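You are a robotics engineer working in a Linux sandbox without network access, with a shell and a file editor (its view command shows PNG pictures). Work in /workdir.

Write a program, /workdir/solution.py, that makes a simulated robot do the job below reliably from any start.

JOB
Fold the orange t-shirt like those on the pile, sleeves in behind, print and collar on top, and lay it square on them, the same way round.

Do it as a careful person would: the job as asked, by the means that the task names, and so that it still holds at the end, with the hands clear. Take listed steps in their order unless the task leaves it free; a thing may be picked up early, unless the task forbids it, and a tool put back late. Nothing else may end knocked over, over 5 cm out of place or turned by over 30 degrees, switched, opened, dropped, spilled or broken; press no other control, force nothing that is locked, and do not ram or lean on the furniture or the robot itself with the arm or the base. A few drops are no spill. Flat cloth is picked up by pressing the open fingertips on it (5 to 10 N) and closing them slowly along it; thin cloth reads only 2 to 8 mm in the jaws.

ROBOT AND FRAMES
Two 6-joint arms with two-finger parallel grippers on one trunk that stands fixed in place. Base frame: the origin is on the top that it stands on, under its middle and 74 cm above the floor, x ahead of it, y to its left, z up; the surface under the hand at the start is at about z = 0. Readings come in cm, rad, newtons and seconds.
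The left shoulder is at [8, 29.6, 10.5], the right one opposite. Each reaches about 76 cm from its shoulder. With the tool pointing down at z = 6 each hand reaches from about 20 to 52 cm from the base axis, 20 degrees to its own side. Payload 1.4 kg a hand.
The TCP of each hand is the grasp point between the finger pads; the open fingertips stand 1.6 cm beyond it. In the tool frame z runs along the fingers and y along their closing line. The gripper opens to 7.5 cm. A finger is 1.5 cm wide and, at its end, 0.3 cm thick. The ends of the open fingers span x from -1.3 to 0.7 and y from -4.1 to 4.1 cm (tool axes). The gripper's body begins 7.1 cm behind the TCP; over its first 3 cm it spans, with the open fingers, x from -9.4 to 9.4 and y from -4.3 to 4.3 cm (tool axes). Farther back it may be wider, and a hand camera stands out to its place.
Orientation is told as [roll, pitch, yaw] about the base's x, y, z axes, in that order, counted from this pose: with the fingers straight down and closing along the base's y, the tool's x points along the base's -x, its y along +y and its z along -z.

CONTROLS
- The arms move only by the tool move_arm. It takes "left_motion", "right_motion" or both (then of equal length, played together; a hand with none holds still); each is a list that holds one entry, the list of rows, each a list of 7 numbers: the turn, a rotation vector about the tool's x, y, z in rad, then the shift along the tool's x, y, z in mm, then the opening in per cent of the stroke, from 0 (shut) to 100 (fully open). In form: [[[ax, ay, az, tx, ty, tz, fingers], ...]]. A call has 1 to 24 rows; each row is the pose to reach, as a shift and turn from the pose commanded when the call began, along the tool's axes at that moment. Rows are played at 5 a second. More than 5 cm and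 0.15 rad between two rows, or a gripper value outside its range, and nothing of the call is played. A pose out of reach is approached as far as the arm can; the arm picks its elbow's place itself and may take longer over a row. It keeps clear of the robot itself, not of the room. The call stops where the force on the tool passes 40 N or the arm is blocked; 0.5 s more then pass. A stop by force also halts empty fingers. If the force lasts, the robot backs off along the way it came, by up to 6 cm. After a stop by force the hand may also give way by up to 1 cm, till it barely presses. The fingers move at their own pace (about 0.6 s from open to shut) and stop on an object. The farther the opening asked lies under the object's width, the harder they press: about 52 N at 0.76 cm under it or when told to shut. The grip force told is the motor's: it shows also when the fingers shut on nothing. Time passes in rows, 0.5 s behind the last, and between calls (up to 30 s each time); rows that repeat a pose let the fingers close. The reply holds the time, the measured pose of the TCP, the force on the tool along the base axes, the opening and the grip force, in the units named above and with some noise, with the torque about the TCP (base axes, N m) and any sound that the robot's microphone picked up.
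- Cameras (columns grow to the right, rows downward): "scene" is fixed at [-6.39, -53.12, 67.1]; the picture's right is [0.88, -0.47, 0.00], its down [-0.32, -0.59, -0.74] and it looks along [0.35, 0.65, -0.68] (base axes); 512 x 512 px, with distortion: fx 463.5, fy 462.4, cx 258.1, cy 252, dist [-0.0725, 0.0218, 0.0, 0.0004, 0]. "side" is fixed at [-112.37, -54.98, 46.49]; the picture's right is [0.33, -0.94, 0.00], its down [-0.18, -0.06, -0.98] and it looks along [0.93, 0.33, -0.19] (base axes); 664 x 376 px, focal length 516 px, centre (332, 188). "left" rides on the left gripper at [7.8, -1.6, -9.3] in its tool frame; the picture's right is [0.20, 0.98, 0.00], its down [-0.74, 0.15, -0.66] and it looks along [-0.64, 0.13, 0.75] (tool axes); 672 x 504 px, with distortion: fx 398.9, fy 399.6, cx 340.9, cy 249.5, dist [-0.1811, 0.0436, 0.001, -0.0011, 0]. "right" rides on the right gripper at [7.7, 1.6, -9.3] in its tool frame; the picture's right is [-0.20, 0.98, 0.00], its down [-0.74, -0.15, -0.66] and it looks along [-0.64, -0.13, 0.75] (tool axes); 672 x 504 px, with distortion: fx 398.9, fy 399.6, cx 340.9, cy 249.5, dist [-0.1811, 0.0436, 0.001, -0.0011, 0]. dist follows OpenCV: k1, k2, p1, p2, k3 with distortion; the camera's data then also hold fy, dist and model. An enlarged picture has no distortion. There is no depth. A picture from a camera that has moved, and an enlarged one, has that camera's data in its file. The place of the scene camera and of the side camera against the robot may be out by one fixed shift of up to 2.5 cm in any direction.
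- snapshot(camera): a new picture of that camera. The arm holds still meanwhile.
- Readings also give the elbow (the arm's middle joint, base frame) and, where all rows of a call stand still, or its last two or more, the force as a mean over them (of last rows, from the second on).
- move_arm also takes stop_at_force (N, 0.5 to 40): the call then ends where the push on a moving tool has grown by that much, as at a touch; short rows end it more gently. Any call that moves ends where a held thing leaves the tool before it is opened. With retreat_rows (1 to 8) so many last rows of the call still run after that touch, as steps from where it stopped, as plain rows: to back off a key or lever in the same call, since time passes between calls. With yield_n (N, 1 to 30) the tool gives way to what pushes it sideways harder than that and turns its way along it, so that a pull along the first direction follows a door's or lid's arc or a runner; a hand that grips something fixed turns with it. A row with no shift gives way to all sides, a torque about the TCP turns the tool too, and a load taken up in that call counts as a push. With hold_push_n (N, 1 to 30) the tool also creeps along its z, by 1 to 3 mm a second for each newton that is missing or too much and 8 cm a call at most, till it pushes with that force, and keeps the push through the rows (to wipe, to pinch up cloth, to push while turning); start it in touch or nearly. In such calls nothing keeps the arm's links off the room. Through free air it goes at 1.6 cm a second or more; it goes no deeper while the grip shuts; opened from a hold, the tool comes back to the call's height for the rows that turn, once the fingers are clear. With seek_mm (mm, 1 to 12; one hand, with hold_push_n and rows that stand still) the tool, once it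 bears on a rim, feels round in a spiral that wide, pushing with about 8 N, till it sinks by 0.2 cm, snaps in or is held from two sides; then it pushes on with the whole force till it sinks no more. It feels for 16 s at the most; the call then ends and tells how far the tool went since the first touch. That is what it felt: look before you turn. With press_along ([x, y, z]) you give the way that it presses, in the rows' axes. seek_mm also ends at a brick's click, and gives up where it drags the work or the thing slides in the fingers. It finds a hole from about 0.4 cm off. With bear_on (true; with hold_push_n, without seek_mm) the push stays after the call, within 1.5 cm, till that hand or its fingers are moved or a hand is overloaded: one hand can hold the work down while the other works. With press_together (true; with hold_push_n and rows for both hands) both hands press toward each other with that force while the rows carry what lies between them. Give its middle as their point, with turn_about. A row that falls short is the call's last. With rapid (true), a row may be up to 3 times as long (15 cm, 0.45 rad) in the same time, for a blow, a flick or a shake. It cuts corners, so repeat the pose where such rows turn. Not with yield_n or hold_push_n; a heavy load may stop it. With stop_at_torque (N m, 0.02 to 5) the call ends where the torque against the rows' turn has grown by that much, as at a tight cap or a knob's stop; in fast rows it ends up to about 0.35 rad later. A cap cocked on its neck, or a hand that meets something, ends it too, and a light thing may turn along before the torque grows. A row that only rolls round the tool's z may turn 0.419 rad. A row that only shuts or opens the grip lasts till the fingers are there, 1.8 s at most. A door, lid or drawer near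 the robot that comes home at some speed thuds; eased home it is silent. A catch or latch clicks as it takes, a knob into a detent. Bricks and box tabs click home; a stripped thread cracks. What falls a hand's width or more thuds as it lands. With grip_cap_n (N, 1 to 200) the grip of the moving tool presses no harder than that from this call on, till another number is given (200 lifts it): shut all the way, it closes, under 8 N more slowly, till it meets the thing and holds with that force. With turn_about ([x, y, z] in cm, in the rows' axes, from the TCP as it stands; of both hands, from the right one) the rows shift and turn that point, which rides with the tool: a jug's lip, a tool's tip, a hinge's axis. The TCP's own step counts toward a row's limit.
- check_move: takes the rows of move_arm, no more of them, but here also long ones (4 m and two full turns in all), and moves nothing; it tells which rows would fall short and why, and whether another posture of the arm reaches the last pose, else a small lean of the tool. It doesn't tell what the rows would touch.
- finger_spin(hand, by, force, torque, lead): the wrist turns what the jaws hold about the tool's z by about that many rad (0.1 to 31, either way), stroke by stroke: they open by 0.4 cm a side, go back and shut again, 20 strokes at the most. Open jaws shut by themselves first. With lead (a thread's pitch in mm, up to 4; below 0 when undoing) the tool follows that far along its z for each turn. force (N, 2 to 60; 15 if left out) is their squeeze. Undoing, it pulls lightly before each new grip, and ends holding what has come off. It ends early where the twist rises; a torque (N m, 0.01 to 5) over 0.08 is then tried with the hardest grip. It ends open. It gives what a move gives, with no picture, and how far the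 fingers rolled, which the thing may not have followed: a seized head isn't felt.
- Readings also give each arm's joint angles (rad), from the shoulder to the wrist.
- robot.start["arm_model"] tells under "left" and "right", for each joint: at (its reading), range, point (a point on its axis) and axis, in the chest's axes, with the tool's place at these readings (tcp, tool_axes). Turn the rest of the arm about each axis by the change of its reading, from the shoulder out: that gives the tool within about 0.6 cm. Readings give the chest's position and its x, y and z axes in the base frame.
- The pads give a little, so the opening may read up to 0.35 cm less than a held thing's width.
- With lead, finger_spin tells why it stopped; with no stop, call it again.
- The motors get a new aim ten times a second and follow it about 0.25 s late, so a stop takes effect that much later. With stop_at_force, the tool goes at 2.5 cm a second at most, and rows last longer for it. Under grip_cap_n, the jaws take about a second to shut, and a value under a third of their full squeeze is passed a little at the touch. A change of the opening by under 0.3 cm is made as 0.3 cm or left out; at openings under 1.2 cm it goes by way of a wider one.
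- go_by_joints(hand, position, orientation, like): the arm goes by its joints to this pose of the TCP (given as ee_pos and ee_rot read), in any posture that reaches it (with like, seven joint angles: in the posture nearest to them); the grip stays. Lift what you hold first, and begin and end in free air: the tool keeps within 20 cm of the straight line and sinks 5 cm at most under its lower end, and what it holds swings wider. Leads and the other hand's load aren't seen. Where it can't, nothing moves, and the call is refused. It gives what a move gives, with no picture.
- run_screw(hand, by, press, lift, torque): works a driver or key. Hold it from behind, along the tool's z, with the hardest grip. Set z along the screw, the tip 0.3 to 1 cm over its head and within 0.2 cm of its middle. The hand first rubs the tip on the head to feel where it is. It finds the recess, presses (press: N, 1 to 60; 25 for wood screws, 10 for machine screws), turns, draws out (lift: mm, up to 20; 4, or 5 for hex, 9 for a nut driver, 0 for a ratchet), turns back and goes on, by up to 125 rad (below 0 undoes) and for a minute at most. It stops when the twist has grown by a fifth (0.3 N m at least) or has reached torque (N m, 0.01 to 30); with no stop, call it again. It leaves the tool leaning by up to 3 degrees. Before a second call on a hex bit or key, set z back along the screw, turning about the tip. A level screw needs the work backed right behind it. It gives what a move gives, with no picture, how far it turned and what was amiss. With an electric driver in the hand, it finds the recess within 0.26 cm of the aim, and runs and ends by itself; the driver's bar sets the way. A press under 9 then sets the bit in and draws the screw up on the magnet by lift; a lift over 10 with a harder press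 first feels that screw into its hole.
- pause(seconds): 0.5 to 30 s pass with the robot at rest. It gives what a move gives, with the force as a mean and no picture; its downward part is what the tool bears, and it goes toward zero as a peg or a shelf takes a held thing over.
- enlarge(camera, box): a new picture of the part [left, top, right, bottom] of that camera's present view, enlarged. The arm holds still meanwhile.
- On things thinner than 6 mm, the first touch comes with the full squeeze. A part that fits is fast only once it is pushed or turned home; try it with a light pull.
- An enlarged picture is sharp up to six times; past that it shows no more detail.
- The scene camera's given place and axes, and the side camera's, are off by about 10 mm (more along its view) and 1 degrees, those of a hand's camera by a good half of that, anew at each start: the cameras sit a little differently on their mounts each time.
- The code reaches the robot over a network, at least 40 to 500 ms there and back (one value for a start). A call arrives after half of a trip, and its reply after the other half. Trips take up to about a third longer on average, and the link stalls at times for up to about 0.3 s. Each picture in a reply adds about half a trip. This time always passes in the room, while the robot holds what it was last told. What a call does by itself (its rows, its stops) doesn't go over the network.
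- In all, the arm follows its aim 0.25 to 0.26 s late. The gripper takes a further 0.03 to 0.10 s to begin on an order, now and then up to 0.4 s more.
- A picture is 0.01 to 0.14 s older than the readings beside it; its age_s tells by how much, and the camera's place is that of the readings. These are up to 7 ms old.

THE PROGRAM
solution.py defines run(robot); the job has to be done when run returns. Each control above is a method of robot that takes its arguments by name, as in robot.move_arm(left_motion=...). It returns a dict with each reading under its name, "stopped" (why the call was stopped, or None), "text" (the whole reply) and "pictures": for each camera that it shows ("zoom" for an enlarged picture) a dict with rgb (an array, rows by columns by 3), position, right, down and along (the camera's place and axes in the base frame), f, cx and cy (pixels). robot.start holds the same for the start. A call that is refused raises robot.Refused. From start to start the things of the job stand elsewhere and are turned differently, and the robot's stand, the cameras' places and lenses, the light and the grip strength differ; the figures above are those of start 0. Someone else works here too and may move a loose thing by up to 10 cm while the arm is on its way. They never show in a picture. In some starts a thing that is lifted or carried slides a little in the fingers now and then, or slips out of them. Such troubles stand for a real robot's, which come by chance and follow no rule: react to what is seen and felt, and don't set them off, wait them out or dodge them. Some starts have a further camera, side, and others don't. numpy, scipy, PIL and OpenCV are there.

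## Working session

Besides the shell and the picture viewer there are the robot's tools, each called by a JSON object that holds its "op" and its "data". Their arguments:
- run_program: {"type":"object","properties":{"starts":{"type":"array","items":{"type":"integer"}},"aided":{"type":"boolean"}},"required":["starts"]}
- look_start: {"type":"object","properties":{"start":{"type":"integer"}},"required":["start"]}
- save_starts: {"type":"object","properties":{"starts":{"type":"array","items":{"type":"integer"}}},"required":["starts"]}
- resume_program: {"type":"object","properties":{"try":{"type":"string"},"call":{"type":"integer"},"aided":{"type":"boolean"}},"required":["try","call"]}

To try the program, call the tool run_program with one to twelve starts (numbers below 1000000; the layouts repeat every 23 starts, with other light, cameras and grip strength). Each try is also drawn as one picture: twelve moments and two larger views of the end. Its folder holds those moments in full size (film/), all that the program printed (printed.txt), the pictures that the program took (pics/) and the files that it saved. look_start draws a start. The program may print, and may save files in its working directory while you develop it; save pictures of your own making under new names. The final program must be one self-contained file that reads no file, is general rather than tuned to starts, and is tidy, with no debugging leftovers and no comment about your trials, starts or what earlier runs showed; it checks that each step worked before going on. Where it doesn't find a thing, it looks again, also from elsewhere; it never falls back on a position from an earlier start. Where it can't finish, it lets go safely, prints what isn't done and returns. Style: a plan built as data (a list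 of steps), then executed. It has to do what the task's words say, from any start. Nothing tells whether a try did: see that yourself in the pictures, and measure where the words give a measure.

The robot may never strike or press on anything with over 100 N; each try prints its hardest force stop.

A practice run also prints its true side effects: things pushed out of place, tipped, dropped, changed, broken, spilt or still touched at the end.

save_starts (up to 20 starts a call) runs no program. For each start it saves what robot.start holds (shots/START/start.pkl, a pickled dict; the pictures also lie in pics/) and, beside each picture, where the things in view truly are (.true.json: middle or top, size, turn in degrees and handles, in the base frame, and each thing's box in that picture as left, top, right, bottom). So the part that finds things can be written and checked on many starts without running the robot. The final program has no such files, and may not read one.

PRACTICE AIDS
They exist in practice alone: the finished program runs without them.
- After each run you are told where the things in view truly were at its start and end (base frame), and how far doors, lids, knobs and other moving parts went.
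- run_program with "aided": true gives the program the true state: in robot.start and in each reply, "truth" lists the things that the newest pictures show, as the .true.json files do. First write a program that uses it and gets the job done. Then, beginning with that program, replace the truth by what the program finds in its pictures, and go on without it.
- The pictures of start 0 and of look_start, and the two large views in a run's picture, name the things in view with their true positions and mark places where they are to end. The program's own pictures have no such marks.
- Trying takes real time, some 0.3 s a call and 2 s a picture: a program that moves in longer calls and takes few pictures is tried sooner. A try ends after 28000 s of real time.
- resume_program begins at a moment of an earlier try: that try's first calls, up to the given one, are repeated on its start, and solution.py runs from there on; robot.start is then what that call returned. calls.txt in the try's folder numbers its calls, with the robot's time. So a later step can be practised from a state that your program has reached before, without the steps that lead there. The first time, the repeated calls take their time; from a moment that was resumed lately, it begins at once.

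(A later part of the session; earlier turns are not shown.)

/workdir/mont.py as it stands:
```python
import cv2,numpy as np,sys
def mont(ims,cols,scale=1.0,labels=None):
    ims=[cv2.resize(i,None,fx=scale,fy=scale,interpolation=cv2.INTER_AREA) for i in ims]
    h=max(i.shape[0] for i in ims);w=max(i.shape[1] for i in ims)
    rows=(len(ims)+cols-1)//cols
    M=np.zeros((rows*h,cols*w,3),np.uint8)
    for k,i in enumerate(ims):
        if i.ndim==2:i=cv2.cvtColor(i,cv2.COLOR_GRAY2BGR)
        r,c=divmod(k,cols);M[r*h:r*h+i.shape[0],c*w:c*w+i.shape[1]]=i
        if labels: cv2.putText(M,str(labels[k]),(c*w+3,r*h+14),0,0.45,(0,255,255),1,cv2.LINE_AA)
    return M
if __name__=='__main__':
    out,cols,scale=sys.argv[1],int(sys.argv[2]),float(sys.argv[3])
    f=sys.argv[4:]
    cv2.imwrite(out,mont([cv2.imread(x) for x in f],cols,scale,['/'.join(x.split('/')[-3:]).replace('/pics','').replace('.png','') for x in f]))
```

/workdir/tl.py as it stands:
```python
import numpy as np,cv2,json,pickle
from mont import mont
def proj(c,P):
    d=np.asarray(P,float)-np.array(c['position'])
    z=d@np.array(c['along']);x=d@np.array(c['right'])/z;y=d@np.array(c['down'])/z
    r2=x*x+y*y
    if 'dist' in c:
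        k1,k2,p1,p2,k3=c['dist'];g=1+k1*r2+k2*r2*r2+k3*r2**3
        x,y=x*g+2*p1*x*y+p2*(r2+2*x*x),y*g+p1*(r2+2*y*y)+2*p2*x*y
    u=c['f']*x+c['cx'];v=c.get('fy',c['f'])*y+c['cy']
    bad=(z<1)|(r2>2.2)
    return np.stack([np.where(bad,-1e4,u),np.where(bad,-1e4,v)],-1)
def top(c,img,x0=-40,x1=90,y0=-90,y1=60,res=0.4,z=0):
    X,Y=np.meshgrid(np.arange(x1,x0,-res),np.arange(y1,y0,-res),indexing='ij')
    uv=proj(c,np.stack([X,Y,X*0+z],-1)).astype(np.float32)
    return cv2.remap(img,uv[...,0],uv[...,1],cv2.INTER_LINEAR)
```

View /workdir/v/a.png

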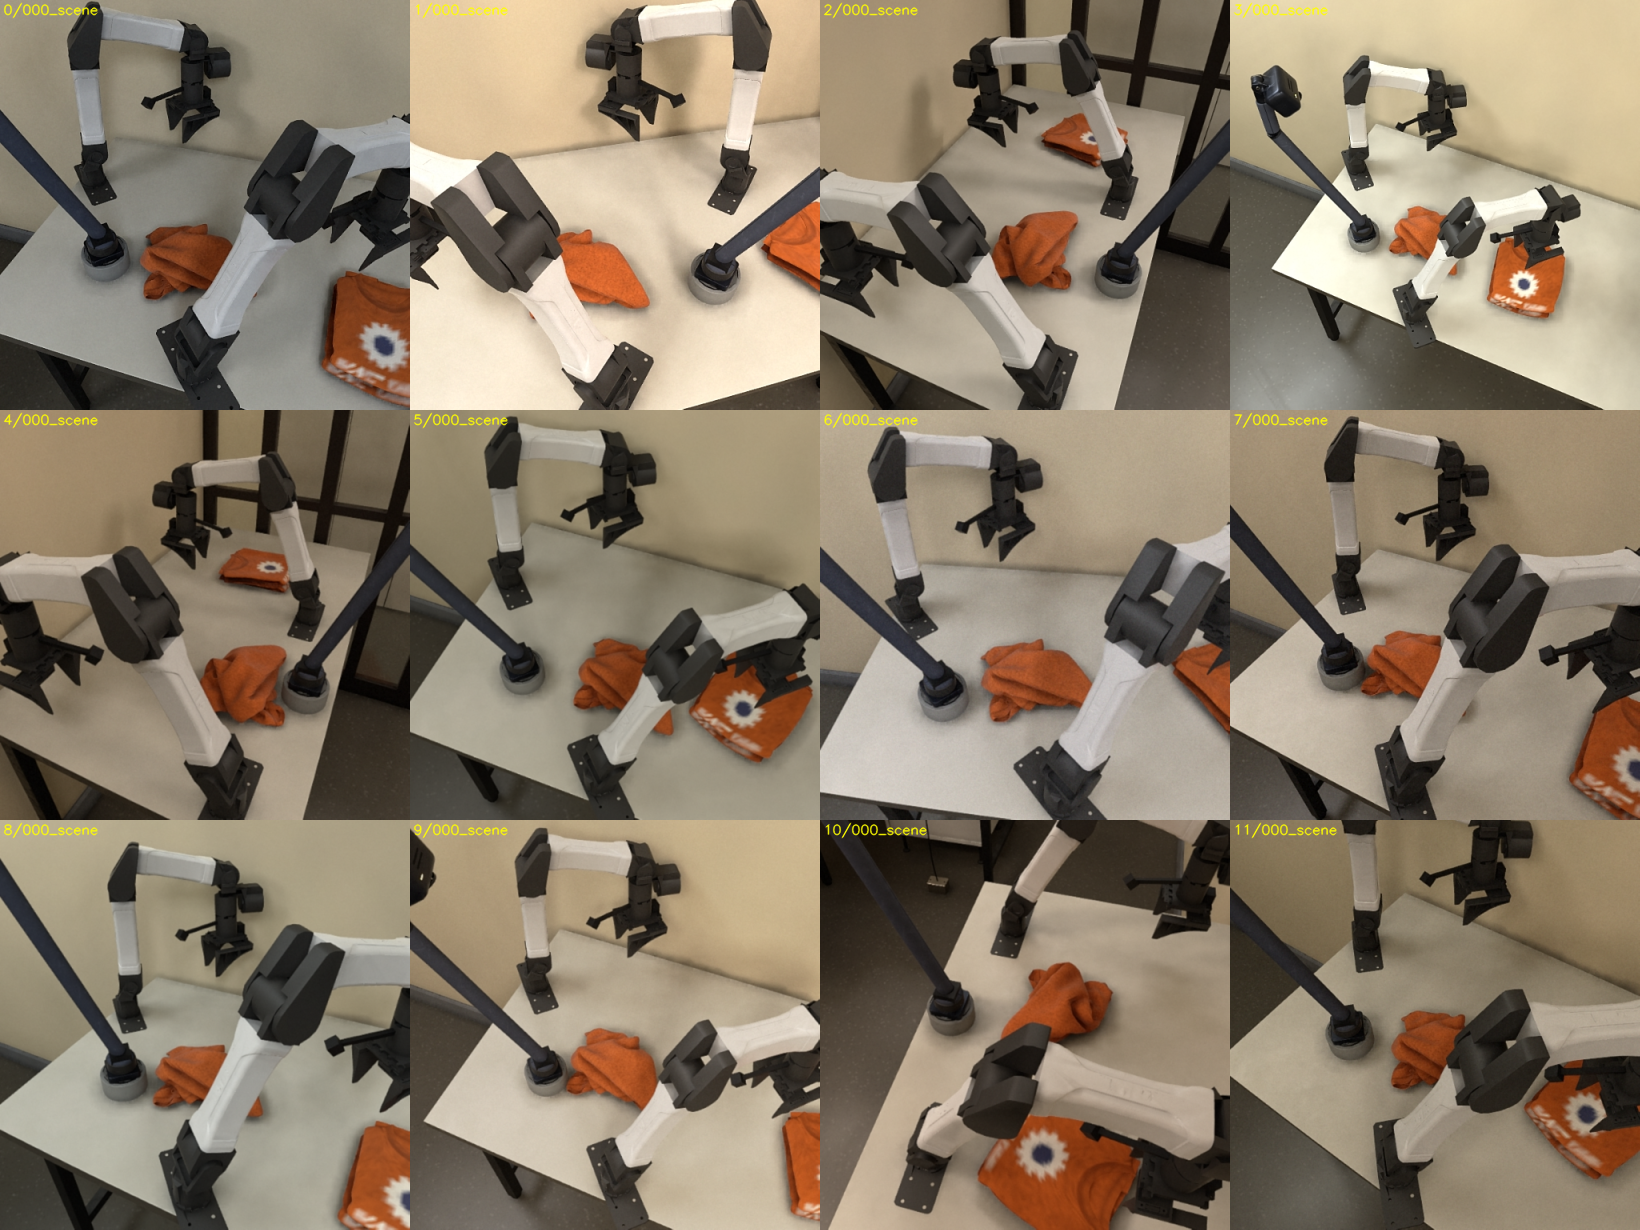

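```bash
cd /workdir; python3 - <<'E'
from tl import *
ims=[]
for i in list(range(23))+[24,47]:
    s=pickle.load(open(f'shots/{i}/start.pkl','rb'))
    T={}
    for c in ['scene','side','left','right']:
        for t in json.load(open(f'shots/{i}/pics/000_{c}.true.json'))['things']:
            T[(t['name'],t['centre'][2])]=t
    p=T.get(('folded orange t-shirt',3.1),dict(centre=None,yaw=None));h=T[('orange t-shirt',2.6)]
    d=np.array(h['neck'])-h['centre']
    print(i,p['centre'],p['yaw'],h['centre'],round(np.degrees(np.arctan2(d[1],d[0]))),s['left_ee_pos'],s['right_ee_pos'],len(T))
    acc=[]
    for c in ['scene','side']:
        acc.append(top(s['pictures'][c],s['pictures'][c]['rgb'][...,::-1].copy(),res=0.5))
    im=np.max(acc,0)
    for g in range(-40,91,20): cv2.line(im,(0,int((90-g)*2)),(300,int((90-g)*2)),(255,0,0) if g else (0,0,255),1)
    for g in range(-80,61,20): cv2.line(im,(int((60-g)*2),0),(int((60-g)*2),260),(255,0,0) if g else (0,0,255),1)
    ims.append(im)
cv2.imwrite('v/a.png',mont(ims[:24],6,1,list(range(23))+[24]))
E
```

```text
0 [40.2, -42.7, 3.1] -52.0 [16.4, -9.9, 2.6] 104 [29.83, 24.09, 12.54] [39.86, -29.34, 12.18] 3
1 None None [23.8, 13.0, 2.6] -9 [39.85, 29.31, 11.78] [29.87, -24.09, 12.46] 1
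2 [23.3, -51.9, 3.1] -107.0 [19.9, -1.0, 2.6] 56 [39.78, 29.38, 10.8] [39.9, -29.42, 12.11] 3
3 [42.2, -31.5, 3.1] -37.0 [18.9, -8.0, 2.6] 88 [29.85, 24.16, 11.45] [39.82, -29.29, 12.21] 3
4 [27.2, -49.5, 3.1] -86.0 [12.8, 2.8, 2.6] 58 [39.78, 29.33, 11.53] [39.84, -29.4, 12.3] 3
5 [44.2, -28.5, 3.1] -63.0 [20.6, -12.6, 2.6] 89 [29.98, 24.11, 12.76] [39.78, -29.31, 12.19] 3
6 [51.2, -37.1, 3.1] -17.0 [17.8, -8.1, 2.6] 102 [29.99, 24.17, 13.64] [39.81, -29.37, 12.28] 3
7 [48.1, -40.4, 3.1] -53.0 [15.7, -5.8, 2.6] 96 [29.87, 24.04, 12.54] [39.77, -29.37, 12.42] 3
8 [40.8, -43.7, 3.1] -51.0 [17.3, -5.6, 2.6] 103 [29.83, 24.18, 13.94] [39.76, -29.34, 12.11] 3
9 [50.5, -45.1, 3.1] -28.0 [16.2, -4.9, 2.6] 93 [29.83, 24.1, 12.63] [39.84, -29.39, 12.21] 3
10 [29.3, -27.9, 3.1] -109.0 [21.9, 6.8, 2.6] 38 [39.68, 29.36, 11.27] [39.91, -29.43, 12.13] 3
11 [46.7, -26.1, 3.1] -59.0 [19.4, -8.3, 2.6] 112 [29.89, 24.04, 12.5] [39.84, -29.39, 12.19] 3
12 None None [22.9, 15.1, 2.6] 29 [39.73, 29.29, 11.86] [29.92, -23.94, 12.59] 1
13 [28.7, -25.3, 3.1] -63.0 [23.3, 4.4, 2.6] 39 [39.72, 29.35, 11.3] [39.83, -29.46, 12.16] 3
14 [40.6, -37.4, 3.1] -64.0 [19.1, -10.0, 2.6] 71 [29.85, 24.16, 13.02] [39.85, -29.31, 12.13] 3
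15 [28.9, -42.5, 3.1] -102.0 [21.3, 4.1, 2.6] 48 [39.82, 29.27, 11.3] [39.8, -29.31, 12.14] 3
16 [42.3, -42.5, 3.1] -31.0 [18.2, -6.1, 2.6] 88 [29.94, 24.13, 12.77] [39.75, -29.34, 12.17] 3
17 [52.3, -37.1, 3.1] -30.0 [19.1, -13.9, 2.6] 80 [29.97, 24.27, 14.36] [39.84, -29.37, 12.14] 3
18 [40.6, -39.7, 3.1] -18.0 [20.2, -7.0, 2.6] 79 [29.9, 24.08, 12.53] [39.92, -29.35, 12.14] 3
19 [26.3, -36.9, 3.1] -84.0 [19.6, -1.5, 2.6] 49 [39.81, 29.37, 11.83] [39.97, -29.45, 12.58] 3
20 [48.8, -43.2, 3.1] -65.0 [17.4, -6.0, 2.6] 99 [29.84, 24.14, 11.36] [39.76, -29.37, 12.17] 3
21 None None [21.0, 18.4, 2.6] 18 [39.72, 29.33, 11.73] [29.97, -24.04, 12.5] 1
22 [39.1, -35.3, 3.1] -43.0 [21.9, -9.3, 2.6] 72 [29.78, 23.93, 11.72] [39.8, -29.43, 12.15] 3
24 None None [23.8, 13.0, 2.6] -9 [39.82, 29.31, 11.75] [29.87, -24.08, 12.48] 1
47 None None [23.8, 13.0, 2.6] -9 [39.83, 29.31, 11.77] [29.87, -24.09, 12.48] 1
```

View /workdir/v/a.png

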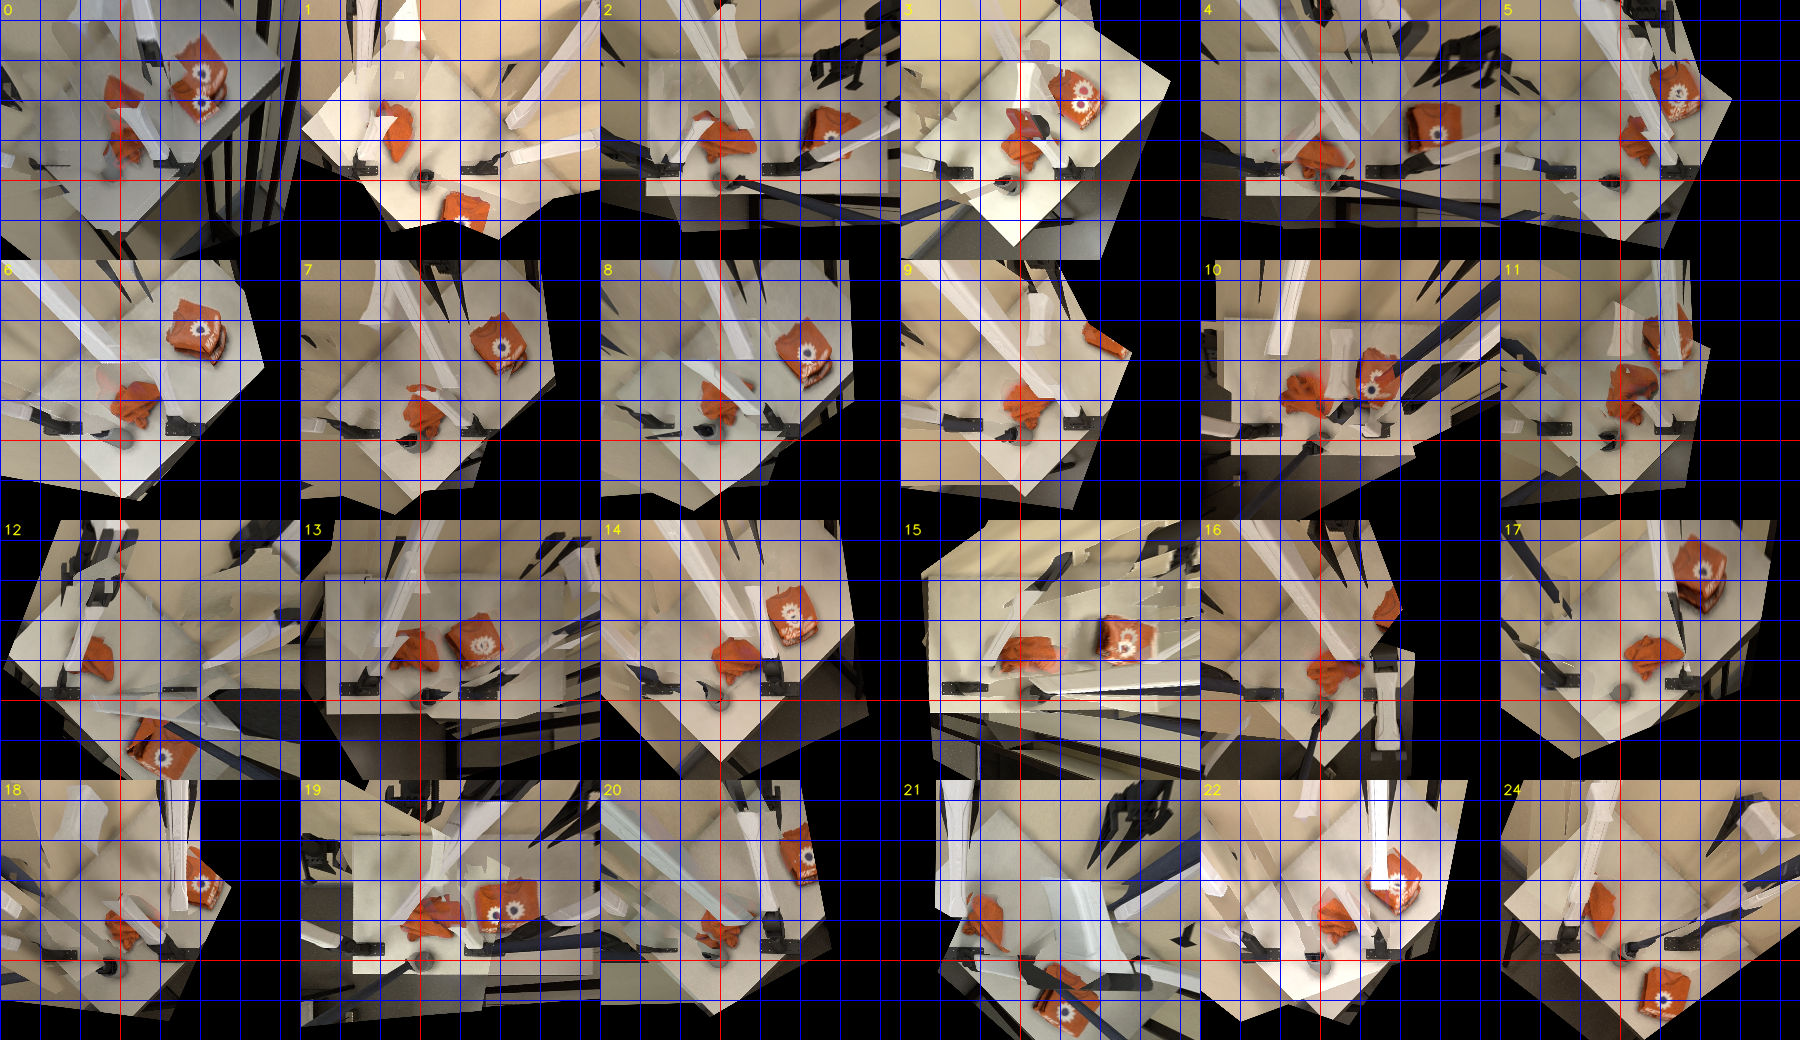

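{"op": "look_start", "data": {"start": 24}}

```text
t: 0.0
left_ee_pos: [39.82, 29.31, 11.75]
left_ee_rot: [-0.014, 0.007, 0.007]
left_force: [-0.5, 0.6, 0.6]
left_ft_torque: [0.01, 0.02, 0.01]
left_width: 7.49
left_finger_force: 0.1
left_joint angles: [0.01, 0.438, 0.0, 1.319, 1.391, 1.557, 0.017]
left_elbow: [19.2, 29.89, 34.39]
right_ee_pos: [29.87, -24.08, 12.48]
right_ee_rot: [0.01, 0.012, 0.014]
right_force: [0.9, 0.3, 0.1]
right_ft_torque: [0.0, 0.0, 0.04]
right_width: 7.49
right_finger_force: 0.1
right_joint angles: [0.202, 0.073, 0.0, 1.754, 1.325, 1.559, 0.187]
right_elbow: [9.79, -29.21, 36.82]
chest position: [0.0, 0.01, 10.5]
chest axes: [[1.0, 0.0, 0.0], [0.0, 1.0, 0.0], [0.0, 0.0, 1.0]]
pictures: runs/003_start24/pics/000_scene.png, runs/003_start24/pics/000_right.png, runs/003_start24/pics/000_left.png, runs/003_start24/pics/000_side.png
```

```bash
cd /workdir; mkdir -p src; cat > src/base0.py <<'E'
import time, pickle, os
import numpy as np, cv2
from scipy.spatial.transform import Rotation as Rot, Slerp

HANDS = ("left", "right")
DOWN = np.diag([-1.0, 1.0, -1.0])

def rpy(r, p, y):
    return Rot.from_euler("xyz", [r, p, y]).as_matrix() @ DOWN

def tool(yaw, pitch=0.0, roll=0.0):
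    """degrees; pitch>0 swings the fingers out toward yaw; roll about the fingers"""
    return rpy(0, -np.radians(pitch), np.radians(yaw)) @ Rot.from_euler("z", -roll, degrees=True).as_matrix()

class Bot:
    def __init__(s, robot):
        s.r = robot; s.last = robot.start; s.log = []
        s.cmd = {h: s.pose(h) for h in HANDS}
        s.grip = {h: (100.0 if robot.start[h + "_finger_force"] < 5 else 0.0) for h in HANDS}
        s.t0 = time.time(); s.n = 0
    def pose(s, h):
        return np.array(s.last[h + "_ee_pos"]), rpy(*s.last[h + "_ee_rot"])
    def call(s, name, **k):
        r = getattr(s.r, name)(**k); s.n += 1
        if "left_ee_pos" in r: s.last = r
        s.log.append((name, k, r, {h: s.cmd[h] for h in HANDS}))
        return r
    def show(s, tag, hands=HANDS):
        r = s.last
        print(f"#{s.n} {tag} t={r['t']:.1f} real={time.time()-s.t0:.0f} stop={r['stopped']} pics={list(r.get('pictures') or [])}")
        for h in hands:
            print("   ", h, "cmd", s.cmd[h][0].round(1), "at", r[h + "_ee_pos"], "rot", r[h + "_ee_rot"], "F", r[h + "_force"], "w", r[h + "_width"])
        for t in r.get("truth") or []:
            if "neck" in t: print("    T", {k: t[k] for k in ("centre", "own_corners", "neck", "lies_open", "top_z")})
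    def move(s, tag="", step=4.5, turn=0.14, grip=None, hold=0, opts={}, **goals):
        paths = {}
        for h, g in goals.items():
            paths[h] = [s.cmd[h]] + [(np.array(p, float), R) for p, R in (g if isinstance(g, list) else [g])]
        nseg = max([len(p) for p in paths.values()] + [2]) - 1
        for h in (grip or {}):
            paths.setdefault(h, [s.cmd[h]] * (nseg + 1))
        rows = {h: [] for h in paths}
        for i in range(nseg):
            n = 1
            for h, p in paths.items():
                n = max(n, int(np.ceil(np.linalg.norm(p[i+1][0] - p[i][0]) / step)), int(np.ceil(Rot.from_matrix(p[i][1].T @ p[i+1][1]).magnitude() / turn)))
            for h, p in paths.items():
                w = Rot.from_matrix(p[i][1].T @ p[i+1][1]).as_rotvec()
                for k in range(1, n + 1):
                    rows[h].append((p[i][0] + (p[i+1][0] - p[i][0]) * k / n, p[i][1] @ Rot.from_rotvec(w * k / n).as_matrix()))
        for h in rows: rows[h] += [rows[h][-1]] * hold
        N = len(next(iter(rows.values())))
        G = {}
        for h in rows:
            g = (grip or {}).get(h, s.grip[h])
            G[h] = list(np.linspace(g[0], g[1], N + 1)[1:]) if isinstance(g, tuple) else [g] * N
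        for a in range(0, N, 24):
            k = {}
            for h in rows:
                p0, R0 = s.cmd[h]
                k[h + "_motion"] = [[[*map(float, Rot.from_matrix(R0.T @ R).as_rotvec()), *map(float, R0.T @ (p - p0) * 10), float(g)] for (p, R), g in zip(rows[h][a:a+24], G[h][a:a+24])]]
                s.cmd[h] = rows[h][a:a+24][-1]; s.grip[h] = G[h][a:a+24][-1]
            r = s.call("move_arm", **k, **opts)
            s.show(tag, list(rows))
            if r["stopped"] or "hold_push_n" in opts:
                for h in rows: s.cmd[h] = s.pose(h)
                if r["stopped"]: break
        return r
    def snap(s, c):
        return s.call("snapshot", camera=c)["pictures"][c]
    def save(s):
        pickle.dump(s.log, open("log.pkl", "wb"))
E
cat > src/e1.py <<'E'

def run(robot):
    print(os.getcwd(), os.listdir('.'), os.path.exists('/workdir/src'))
    b = Bot(robot); b.show("start")
    r = b.move("up", right=([25, -22, 30], tool(120, -30)), left=([15, 10, 30], tool(-90, -30)))
    print(r["text"]); print(list(r))
    b.snap("right"); b.snap("left"); b.snap("scene"); b.show("snaps")
    b.move("over", right=([25, -30, 25], tool(60, 0)), left=([14, 1, 12], tool(-75)))
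    b.snap("left")
    b.move("down", left=([14, 1, 4], tool(-75)))
    r = b.move("touch", left=([14, 1, -1], tool(-75)), step=0.5, opts=dict(stop_at_force=8))
    print(r["text"])
    b.snap("left")
    r = b.move("pinch", grip=dict(left=(100, 0)), hold=7, opts=dict(hold_push_n=6))
    print(r["text"])
    b.snap("left")
    b.move("lift", left=[([14, 1, 15], tool(-75)), ([20, -5, 35], tool(-70, 40)), ([20, -5, 60], tool(-70, 85))])
    b.snap("scene"); b.snap("side"); b.snap("left")
    r = b.call("pause", seconds=2); b.show("pause")
    b.save()
E
cat src/base0.py src/e1.py > solution.py
```

```text
(no output)
```

{"op": "run_program", "data": {"starts": [0], "aided": true}}

```text
start 0: the program ran to its end; ended at 20 s after 16 calls; force stops 1, the hardest at 40 N; side effects: none; picture: runs/004_start0/film.png
truly, at the start (base frame, cm): orange t-shirt middle [16.4, -9.9, 2.6], its own corners (two of the hem, then the upper outer ends) [[12.0, -12.3, 0.2], [17.9, -10.2, 2.7], [4.0, -11.7, 0.2], [21.2, -17.2, 0.1]], the middle of its top edge [13.4, 2.3, 0.3], 20% lying open; folded orange t-shirt middle [40.2, -42.7, 3.1], turned -52.0 degrees; folded orange t-shirt middle [40.2, -43.0, 1.0], turned -54.0 degrees
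truly, at the end (base frame, cm): orange t-shirt middle [16.4, -9.9, 2.6], its own corners (two of the hem, then the upper outer ends) [[12.0, -12.3, 0.2], [17.9, -10.2, 2.7], [4.0, -11.7, 0.2], [21.2, -17.2, 0.1]], the middle of its top edge [13.4, 2.3, 0.3], 20% lying open; folded orange t-shirt middle [40.2, -42.7, 3.1], turned -52.0 degrees; folded orange t-shirt middle [40.2, -43.0, 1.0], turned -54.0 degrees
orque: [-0.01, 0.02, 0.0]
right_width: 7.5
right_finger_force: 0.1
right_joint angles: [-0.012, -0.269, 0.0, 2.316, 0.663, 1.491, 0.707]
right_elbow: [1.0, -29.91, 35.99]
left joints allow a turn about the tool's z of: [2.269, -1.92]
chest position: [0.0, 0.0, 10.5]
chest axes: [[1.0, 0.0, 0.0], [0.0, 1.0, 0.0], [0.0, 0.0, 1.0]]
stops so far: 1, the hardest at 40 N
stopped in row 19 (left hand): the force on the tool changed by as much as was asked; the commanded pose now lies on the row's line, as far along as the tool got
#10 pinch t=13.3 real=10 stop=None pics=[]
    left cmd [36.6 11.9  1.9] at [36.85, 11.53, 1.79] rot [0.005, -0.393, -0.361] F [-7.5, 3.1, 6.9] w 0.0
    T {'centre': [16.4, -9.9, 2.6], 'own_corners': [[12.0, -12.3, 0.2], [17.9, -10.2, 2.7], [4.0, -11.7, 0.2], [21.2, -17.2, 0.1]], 'neck': [13.4, 2.3, 0.3], 'lies_open': 0.2, 'top_z': 8.0}
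t: 13.3
left_ee_pos: [36.85, 11.53, 1.79]
left_ee_rot: [0.005, -0.393, -0.361]
left_force: [-7.5, 3.1, 6.9]
left_mean force: [-4.76, 1.91, 4.29]
left_ft_torque: [0.01, 0.01, -0.01]
left_width: 0.0
left_finger_force: 40.6
left_joint angles: [0.553, 0.23, 0.0, 2.011, 0.517, 1.649, 0.178]
left_elbow: [12.82, 25.8, 36.2]
right_ee_pos: [32.47, -26.12, 7.11]
right_ee_rot: [0.347, -0.274, -0.749]
right_force: [0.8, 0.2, 0.4]
right_mean force: [0.37, 0.21, 0.2]
right_ft_torque: [-0.02, 0.01, 0.01]
right_width: 7.5
right_finger_force: 0.1
right_joint angles: [-0.012, -0.269, 0.0, 2.316, 0.663, 1.491, 0.707]
right_elbow: [1.0, -29.91, 35.99]
left joints allow a turn about the tool's z of: [2.269, -1.92]
chest position: [0.0, 0.0, 10.5]
chest axes: [[1.0, 0.0, 0.0001], [0.0, 1.0, 0.0], [-0.0001, 0.0, 1.0]]
stops so far: 1, the hardest at 40 N
#12 lift t=16.9 real=12 stop=None pics=[]
    left cmd [20. -5. 60.] at [20.58, -5.2, 37.38] rot [-0.004, -0.822, -1.202] F [-2.4, 4.1, -5.5] w 0.0
    T {'centre': [16.4, -9.9, 2.6], 'own_corners': [[12.0, -12.3, 0.2], [17.9, -10.2, 2.7], [4.0, -11.7, 0.2], [21.2, -17.2, 0.1]], 'neck': [13.4, 2.3, 0.3], 'lies_open': 0.2, 'top_z': 8.0}
#16 pause t=19.7 real=17 stop=None pics=[]
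    left cmd [20. -5. 60.] at [20.56, -5.22, 37.34] rot [-0.007, -0.82, -1.201] F [-2.2, 0.7, -0.4] w 0.0
    right cmd [ 25. -30.  25.] at [32.47, -26.12, 7.11] rot [0.347, -0.274, -0.75] F [0.4, -0.5, -0.2] w 7.5
    T {'centre': [16.4, -9.9, 2.6], 'own_corners': [[12.0, -12.3, 0.2], [17.9, -10.2, 2.7], [4.0, -11.7, 0.2], [21.2, -17.2, 0.1]], 'neck': [13.4, 2.3, 0.3], 'lies_open': 0.2, 'top_z': 8.0}
```

```bash
cd /workdir; ls runs/004_start0 runs/004_start0/*/; head -60 runs/004_start0/printed.txt | grep -v "^left_\|^right_\|^chest" | cut -c1-600; cat runs/004_start0/calls.txt | cut -c1-200; python3 -c "
import pickle
L=pickle.load(open('runs/004_start0/log.pkl','rb'))
for n,k,r,c in L:
    print(n,[l for l in r['text'].split('\n') if not l.startswith(('left_','right_','chest','t:'))])
"
```

```text
runs/004_start0:
calls.txt
film
film.png
log.pkl
pics
printed.txt
solution.py

runs/004_start0/film/:
00_0s.png
01_0s.png
02_1s.png
03_1s.png
04_9s.png
05_9s.png
06_17s.png
07_17s.png
08_17s.png
09_17s.png
10_20s.png
11_20s.png

runs/004_start0/pics/:
000_left.json
000_left.png
000_right.json
000_right.png
000_scene.json
000_scene.png
000_side.json
000_side.png
002_right.json
002_right.png
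003_left.json
003_left.png
004_scene.json
004_scene.png
006_left.json
006_left.png
010_left.json
010_left.png
012_left.json
012_left.png
015_scene.json
015_scene.png
016_side.json
016_side.png
017_left.json
017_left.png
/workdir/runs/004_start0 ['.link', 'solution.py', 'printed.txt', 'pics'] True
#0 start t=0.0 real=0 stop=None pics=['scene', 'right', 'left', 'side']
    left cmd [29.8 24.1 12.5] at [29.83, 24.09, 12.54] rot [-0.012, 0.012, -0.018] F [-0.8, -0.4, -1.0] w 7.5
    right cmd [ 39.9 -29.3  12.2] at [39.86, -29.34, 12.18] rot [0.014, 0.017, -0.009] F [0.1, 0.8, 0.0] w 7.5
    T {'centre': [16.4, -9.9, 2.6], 'own_corners': [[12.0, -12.3, 0.2], [17.9, -10.2, 2.7], [4.0, -11.7, 0.2], [21.2, -17.2, 0.1]], 'neck': [13.4, 2.3, 0.3], 'lies_open': 0.2, 'top_z': 8.0}
#1 up t=1.3 real=1 stop=None pics=[]
    right cmd [ 25. -22.  30.] at [37.67, -28.04, 13.77] rot [-0.042, 0.089, 0.285] F [1.2, -0.8, -1.7] w 7.5
    left cmd [15. 10. 30.] at [26.97, 21.27, 15.72] rot [0.035, 0.082, -0.274] F [-6.0, 2.0, -3.4] w 7.5
    T {'centre': [16.4, -9.9, 2.6], 'own_corners': [[12.0, -12.3, 0.2], [17.9, -10.2, 2.7], [4.0, -11.7, 0.2], [21.2, -17.2, 0.1]], 'neck': [13.4, 2.3, 0.3], 'lies_open': 0.2, 'top_z': 8.0}
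t: 1.3
right hand out of reach, approached as far as the arm can: row 3 (row 3: joint 4 at its end (1 is at the shoulder); short by 0.8 cm and 0.07 rad)
left joints allow a turn about the tool's z of: [1.396, -1.222]
right joints allow a turn about the tool's z of: [2.269, -1.92]
['stopped', 'text', 't', 'left_ee_pos', 'left_ee_rot', 'left_force', 'left_ft_torque', 'left_width', 'left_finger_force', 'left_joint angles', 'left_elbow', 'right_ee_pos', 'right_ee_rot', 'right_force', 'right_ft_torque', 'right_width', 'right_finger_force', 'right_joint angles', 'right_elbow', 'right hand out of reach, approached as far as the arm can', "left joints allow a turn about the tool's z of", "right joints allow a turn about the tool's z of", 'chest position', 'chest axes', 'truth', 'pictures']
#4 snaps t=1.3 real=3 stop=None pics=[]
    left cmd [15. 10. 30.] at [26.97, 21.27, 15.72] rot [0.035, 0.082, -0.274] F [-6.0, 2.0, -3.4] w 7.5
    right cmd [ 25. -22.  30.] at [37.67, -28.04, 13.77] rot [-0.042, 0.089, 0.285] F [1.2, -0.8, -1.7] w 7.5
    T {'centre': [16.4, -9.9, 2.6], 'own_corners': [[12.0, -12.3, 0.2], [17.9, -10.2, 2.7], [4.0, -11.7, 0.2], [21.2, -17.2, 0.1]], 'neck': [13.4, 2.3, 0.3], 'lies_open': 0.2, 'top_z': 8.0}
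#5 over t=4.1 real=4 stop=None pics=[]
    right cmd [ 25. -30.  25.] at [32.32, -26.18, 7.09] rot [0.342, -0.272, -0.743] F [4.2, 1.3, 1.8] w 7.5
    left cmd [14.  1. 12.] at [41.67, 16.03, 4.01] rot [-0.07, -0.428, -0.059] F [2.1, -0.7, 3.2] w 7.5
    T {'centre': [16.4, -9.9, 2.6], 'own_corners': [[12.0, -12.3, 0.2], [17.9, -10.2, 2.7], [4.0, -11.7, 0.2], [21.2, -17.2, 0.1]], 'neck': [13.4, 2.3, 0.3], 'lies_open': 0.2, 'top_z': 8.0}
#7 down t=5.2 real=5 stop=stopped in row 2 (left hand): the force on the tool passed its limit at 40 N (the readings are from after the stop); the commanded pose is now the measured one pics=[]
    left cmd [14.  1.  4.] at [42.2, 15.51, 2.08] rot [-0.068, -0.419, -0.061] F [1.3, -1.6, 1.0] w 7.5
    T {'centre': [16.4, -9.9, 2.6], 'own_corners': [[12.0, -12.3, 0.2], [17.9, -10.2, 2.7], [4.0, -11.7, 0.2], [21.2, -17.2, 0.1]], 'neck': [13.4, 2.3, 0.3], 'lies_open': 0.2, 'top_z': 8.0}
#8 touch t=9.5 real=7 stop=stopped in row 19 (left hand): the force on the tool changed by as much as was asked; the commanded pose now lies on the row's line, as far along as the tool got pics=[]
    left cmd [31.6 10.1  0.9] at [36.63, 11.87, 1.91] rot [0.019, -0.384, -0.365] F [-1.8, -0.2, 0.9] w 7.5
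    T {'centre': [16.4, -9.9, 2.6], 'own_corners': [[12.0, -12.3, 0.2], [17.9, -10.2, 2.7], [4.0, -11.7, 0.2], [21.2, -17.2, 0.1]], 'neck': [13.4, 2.3, 0.3], 'lies_open': 0.2, 'top_z': 8.0}
t: 9.5
1 1.3 s move_arm
2 1.3 s snapshot
3 1.4 s snapshot
4 1.5 s snapshot
5 4.1 s move_arm
6 4.1 s snapshot
7 5.2 s move_arm
8 9.5 s move_arm
9 9.5 s snapshot
10 13.3 s move_arm
11 13.4 s snapshot
12 16.9 s move_arm
13 17.0 s snapshot
14 17.1 s snapshot
15 17.1 s snapshot
16 19.7 s pause
move_arm ['right hand out of reach, approached as far as the arm can: row 3 (row 3: joint 4 at its end (1 is at the shoulder); short by 0.8 cm and 0.07 rad)', "left joints allow a turn about the tool's z of: [1.396, -1.222]", "right joints allow a turn about the tool's z of: [2.269, -1.92]"]
snapshot ['taken']
snapshot ['taken']
snapshot ['taken']
move_arm ["left joints allow a turn about the tool's z of: [2.443, -1.745]", "right joints allow a turn about the tool's z of: [1.222, -2.967]"]
snapshot ['taken']
move_arm ["left joints allow a turn about the tool's z of: [2.443, -1.745]", 'stops so far: 1, the hardest at 40 N', 'stopped in row 2 (left hand): the force on the tool passed its limit at 40 N (the readings are from after the stop); the commanded pose is now the measured one']
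move_arm ["left joints allow a turn about the tool's z of: [2.269, -1.92]", 'stops so far: 1, the hardest at 40 N', "stopped in row 19 (left hand): the force on the tool changed by as much as was asked; the commanded pose now lies on the row's line, as far along as the tool got"]
snapshot ['taken']
move_arm ["left joints allow a turn about the tool's z of: [2.269, -1.92]", 'stops so far: 1, the hardest at 40 N']
snapshot ['taken']
move_arm ['left hand out of reach, approached as far as the arm can: row 15 (row 15: joint 4 at its end (1 is at the shoulder); short by 1.2 cm and 0.035 rad)', "left joints allow a turn about the tool's z of: [2.094, -2.094]", 'stops so far: 1, the hardest at 40 N']
snapshot ['taken']
snapshot ['taken']
snapshot ['taken']
pause ['stops so far: 1, the hardest at 40 N']
```

```bash
cd /workdir; cat > src/kin0.py <<'E'

BASE = {"left": np.array([6.0, 30.0]), "right": np.array([6.0, -30.0])}
LO = np.array([-2.583, -1.536, 0.035, -1.536, -1.536, -2.059]); HI = np.array([3.019, 2.059, 3.054, 1.536, 1.536, 2.059])
L1, L2, L3, OFF = 26.4, 25.22, 7.39, 0.2398
def ik(h, p, R):
    """joint angles (own convention), margin"""
    p = np.asarray(p, float)
    W = p - 4.4 * R[..., 0] - 16.63 * R[..., 2]
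    d = W[..., :2] - BASE[h]
    psi = np.arctan2(d[..., 1], d[..., 0]); r = np.hypot(d[..., 0], d[..., 1])
    c, s = np.cos(psi), np.sin(psi)
    z = R[..., 2]; x = R[..., 0]
    zr, zn = z[..., 0] * c + z[..., 1] * s, -z[..., 0] * s + z[..., 1] * c
    th = np.arctan2(zr, z[..., 2]) % (2 * np.pi); de = np.arcsin(np.clip(zn, -1, 1))
    xa = (x[..., 0] * c + x[..., 1] * s) * np.cos(th) - x[..., 2] * np.sin(th)
    y = R[..., 1]; ya = (y[..., 0] * c + y[..., 1] * s) * np.cos(th) - y[..., 2] * np.sin(th)
    ro = np.arctan2(-ya, xa)
    a, b = r - 2.0 - L3 * np.sin(th), W[..., 2] - 10.5 - L3 * np.cos(th)
    D = np.hypot(a, b); ce = (D * D - L1 * L1 - L2 * L2) / (2 * L1 * L2)
    e = np.arccos(np.clip(ce, -1, 1))
    q2 = np.arctan2(a, b) - np.arctan2(L2 * np.sin(e), L1 + L2 * np.cos(e)); q4 = e + OFF
    q = np.stack([psi * (1 if h == "right" else -1), q2, q4, th - q2 - q4, de, ro], -1)
    m = np.minimum(np.minimum(q - LO, HI - q).min(-1), (0.97 - ce))
    return q, m
def fk(h, q):
    psi = q[0] * (1 if h == "right" else -1)
    th = q[1] + q[2] + q[3]
    r = 2 + L1 * np.sin(q[1]) + L2 * np.sin(q[1] + q[2] - OFF) + L3 * np.sin(th)
    z = 10.5 + L1 * np.cos(q[1]) + L2 * np.cos(q[1] + q[2] - OFF) + L3 * np.cos(th)
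    R = Rot.from_euler("ZYX", [psi, th, -q[4]]).as_matrix() @ Rot.from_euler("z", q[5]).as_matrix()
    W = np.array([*(BASE[h] + r * np.array([np.cos(psi), np.sin(psi)])), z])
    return W + 4.4 * R[:, 0] + 16.63 * R[:, 2], R
E
cat src/base0.py src/kin0.py > /tmp/k.py; cd /tmp; python3 - <<'E'
from k import *
np.set_printoptions(precision=3,suppress=True)
L=pickle.load(open('/workdir/runs/004_start0/log.pkl','rb'))
for n,k,r,c in L[:9]:
    if n=='move_arm':
        for h in HANDS:
            p,R=np.array(r[h+'_ee_pos']),rpy(*r[h+'_ee_rot'])
            q,m=ik(h,p,R);p2,R2=fk(h,q)
            print(h,q,r[h+'_joint angles'],np.abs(p2-p).max().round(3),np.abs(R2-R).max().round(3))
print('min outward pitch by radius (cols 10..70) and z')
for z in [2,6,10,15,20,25,30,35,40,45,50,55,60,65,70,75]:
    row=[]
    for r in range(10,75,5):
        ok=[a for a in range(-60,170,2) if ik('right',[6+r,-30,z],tool(0,a))[1]>0.03]
        row.append(f'{ok[0]:4d}..{ok[-1]:<3d}' if ok else '    --   ')
    print(f'{z:3d}',' '.join(row))
E
```

```text
left [ 0.391  0.077  1.636  1.514  0.025 -0.116] [0.391, 0.075, 0.0, 1.637, 1.513, 1.595, 0.117] 0.0 0.0
right [ 0.115  0.424  1.278  1.52  -0.056 -0.17 ] [0.115, 0.424, 0.0, 1.279, 1.52, 1.627, -0.169] 0.0 0.0
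left [ 0.367  0.244  1.909  0.559  0.059 -0.28 ] [0.368, 0.244, 0.0, 1.908, 0.56, 1.63, 0.281] 0.0 0.0
right [-0.014 -0.269  2.314  0.67   0.081  0.7  ] [-0.014, -0.269, 0.0, 2.316, 0.668, 1.489, 0.7] 0.0 0.0
left [ 0.375  0.302  1.913  0.506  0.061 -0.286] [0.375, 0.302, 0.0, 1.913, 0.508, 1.632, 0.286] 0.0 0.0
right [-0.012 -0.268  2.314  0.663  0.08   0.708] [-0.012, -0.269, 0.0, 2.316, 0.663, 1.491, 0.707] 0.0 0.0
left [ 0.555  0.224  2.012  0.532  0.089 -0.176] [0.555, 0.223, 0.0, 2.012, 0.532, 1.66, 0.176] 0.0 0.0
right [-0.012 -0.268  2.314  0.664  0.081  0.707] [-0.012, -0.269, 0.0, 2.316, 0.663, 1.491, 0.707] 0.0 0.0
min outward pitch by radius (cols 10..70) and z
  2  -60..38   -56..50   -44..54   -34..58   -26..66   -18..78   -10..80    -2..84    10..88    22..92    34..98    46..106   58..120
  6  -54..42   -42..54   -34..66   -26..66   -20..72   -12..84    -6..86     2..90    14..92    26..96    36..102   48..108   60..120
 10  -26..48   -26..58   -22..70   -18..76   -12..80    -6..92     0..92     8..94    18..98    30..100   40..106   50..112   64..124
 15    6..50    -4..66    -6..76    -4..88    -2..90     2..100    8..100   14..102   24..104   36..106   46..110   56..116   68..128
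 20   26..50    14..74    10..84     8..100   10..102   12..108   16..108   22..108   32..110   42..112   52..116   62..122   74..136
 25   40..50    30..74    22..94    20..112   20..114   22..116   26..114   32..114   40..116   50..118   58..122   68..128   80..144
 30   50..50    40..74    34..106   32..124   30..128   32..124   34..122   42..122   50..122   58..124   66..128   76..136   88..144
 35     --      50..74    46..138   42..140   42..134   42..130   46..128   52..128   58..130   66..132   74..136   84..144   98..142
 40     --      60..156   56..152   52..146   52..140   52..138   58..136   62..136   68..136   76..138   84..142   94..158  110..138
 45  162..168   68..162   64..156   62..150   62..146   64..144   68..142   74..142   78..144   86..146   94..152  104..154     --   
 50  160..168  136..166   74..160   74..156   74..152   76..150   80..150   84..150   88..150   96..154  104..164  120..144     --   
 55  160..168  136..168   88..166   86..162   86..158   88..156   92..156   94..156  100..160  108..168  118..156     --        --   
 60  160..168  136..168  100..168   98..168   98..166  100..164  102..164  106..166  112..168  122..164     --        --        --   
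 65  160..168  136..168  110..168  110..168  110..168  112..168  114..168  120..168  128..168     --        --        --        --   
 70  160..168  136..168  122..168  122..168  122..168  124..168  130..168  138..168     --        --        --        --        --   
 75  160..168  136..168  136..168  136..168  138..168  142..168  152..168     --        --        --        --        --        --   
```

```bash
cd /workdir; cat >> src/kin0.py <<'E'

_g = np.random.default_rng(0).normal(size=(400, 3)); _g /= np.linalg.norm(_g, axis=1)[:, None]
def feasible(h, p, R, margin=0.03):
    if ik(h, p, R)[1] > margin: return R
    for a in np.arange(0.02, 1.8, 0.02):
        Rs = Rot.from_rotvec(_g * a).as_matrix() @ R
        m = ik(h, p, Rs)[1]
        if m.max() > margin: return Rs[m.argmax()]
    raise RuntimeError(f"unreachable {h} {p}")
def nat(h, p, pitch=0, roll=0):
    d = np.array(p[:2]) - BASE[h]
    return np.array(p, float), feasible(h, p, tool(np.degrees(np.arctan2(d[1], d[0])), pitch, roll), 0.08)
CAM = {"left": ([7.8, -1.6, -9.3], [-0.64, 0.13, 0.75]), "right": ([7.7, 1.6, -9.3], [-0.64, -0.13, 0.75])}
def view(h, c, at):
    """tool pose that puts the camera at c looking at at"""
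    c = np.array(c, float); d = np.array(at, float) - c; d /= np.linalg.norm(d)
    o, a = map(np.array, CAM[h]); a = a / np.linalg.norm(a)
    R0 = Rot.align_vectors([d], [a])[0].as_matrix()
    Rs = Rot.from_rotvec(np.linspace(0, 2 * np.pi, 120)[:, None] * d).as_matrix() @ R0
    ps = c - Rs @ o
    q, m = ik(h, ps, Rs); i = m.argmax()
    assert m[i] > 0.02, m[i]
    return ps[i], Rs[i]
def jpath(h, a, b, n):
    qa, qb = ik(h, *a)[0], ik(h, *b)[0]
    return [fk(h, qa + (qb - qa) * k / n) for k in range(1, n + 1)]
def jmove(b, tag, **goals):
    n = 2
    while True:
        P = {h: [b.cmd[h]] + jpath(h, b.cmd[h], g, n) for h, g in goals.items()}
        if all(np.linalg.norm(u[0] - v[0]) < 4.4 and Rot.from_matrix(u[1].T @ v[1]).magnitude() < 0.139 for p in P.values() for u, v in zip(p, p[1:])): break
        n += 1
    return b.move(tag, **{h: p[1:] for h, p in P.items()})
E
cat > src/e1.py <<'E'

def run(robot):
    b = Bot(robot); b.show("start")
    jmove(b, "view", left=view("left", [22, 8, 35], [20, 0, 0]))
    b.snap("left"); b.snap("scene"); b.show("snaps")
    jmove(b, "view", left=view("left", [30, 20, 22], [26, 8, 0]))
    b.snap("left")
    P = [26, 8.5]
    jmove(b, "over", left=nat("left", [*P, 12]))
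    b.snap("left")
    b.move("down", left=nat("left", [*P, 4]))
    r = b.move("touch", left=nat("left", [*P, -1]), step=0.5, opts=dict(stop_at_force=8))
    b.snap("left")
    r = b.move("pinch", grip=dict(left=(100, 0)), hold=7, opts=dict(hold_push_n=6))
    print(r["text"])
    b.snap("left")
    b.move("lift", left=[nat("left", [*P, 12]), nat("left", [28, 5, 35], 55), nat("left", [30, 0, 60], 108)])
    b.snap("scene"); b.snap("side"); b.snap("left")
    r = b.call("pause", seconds=2); b.show("pause")
    jmove(b, "view", right=view("right", [28, -42, 30], [30, 0, 30]))
    b.snap("right")
    b.save()
E
cat src/base0.py src/kin0.py src/e1.py > solution.py; python3 -c "
from solution import *
for a in [('left', [22, 8, 35], [20, 0, 0]),('left', [30, 20, 22], [26, 8, 0]),('right', [28, -42, 30], [30, 0, 30])]:
    v=view(*a);print(v[0],ik(a[0],*v))
"
```

```text
[21.27674712  5.18481302 23.10707658] (array([ 0.43993464, -0.23869809,  2.03477393,  1.11856407, -0.92865265,
       -1.64129188]), np.float64(0.4174359348747232))
[28.1509027  14.26057793 11.34496018] (array([ 0.95244629, -0.1971731 ,  2.13830457,  1.02411599,  0.28686256,
        1.56057577]), np.float64(0.4984242306660631))
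Traceback (most recent call last):
  File "<string>", line 4, in <module>
    v=view(*a);print(v[0],ik(a[0],*v))
  File "/workdir/solution.py", line 126, in view
    assert m[i] > 0.02, m[i]
           ^^^^^^^^^^^
AssertionError: -0.47355314985673225
```

```bash
cd /workdir; python3 -c "
from solution import *
for a in [('right', [40, -35, 35], [30, 0, 30]),('right', [35, -35, 40], [30, 0, 30]),('right', [25, -32, 45], [30, 0, 30])]:
    try: v=view(*a);print(v[0],ik(a[0],*v))
    except AssertionError as e: print(e)
"; sed -i 's/\[28, -42, 30\], \[30, 0, 30\]/[35, -35, 40], [30, 0, 30]/' src/e1.py;cat src/base0.py src/kin0.py src/e1.py > solution.py
```

```text
[ 36.83571482 -23.34468247  33.42492138] (array([-0.31995262, -0.32725261,  2.56623769, -1.40723068,  1.45373293,
       -1.33868966]), np.float64(0.08226706651640447))
[ 33.47310507 -23.3484876   36.79830504] (array([-0.35258512, -0.53950569,  2.59291532, -1.21189427,  1.41254115,
       -1.61624544]), np.float64(0.12345885442058568))
[ 26.87681283 -21.12507964  39.84697363] (array([ 0.56882917, -0.60950196,  1.48102889,  1.29034789,  0.03140999,
       -1.79262691]), np.float64(0.2456521066520172))
```

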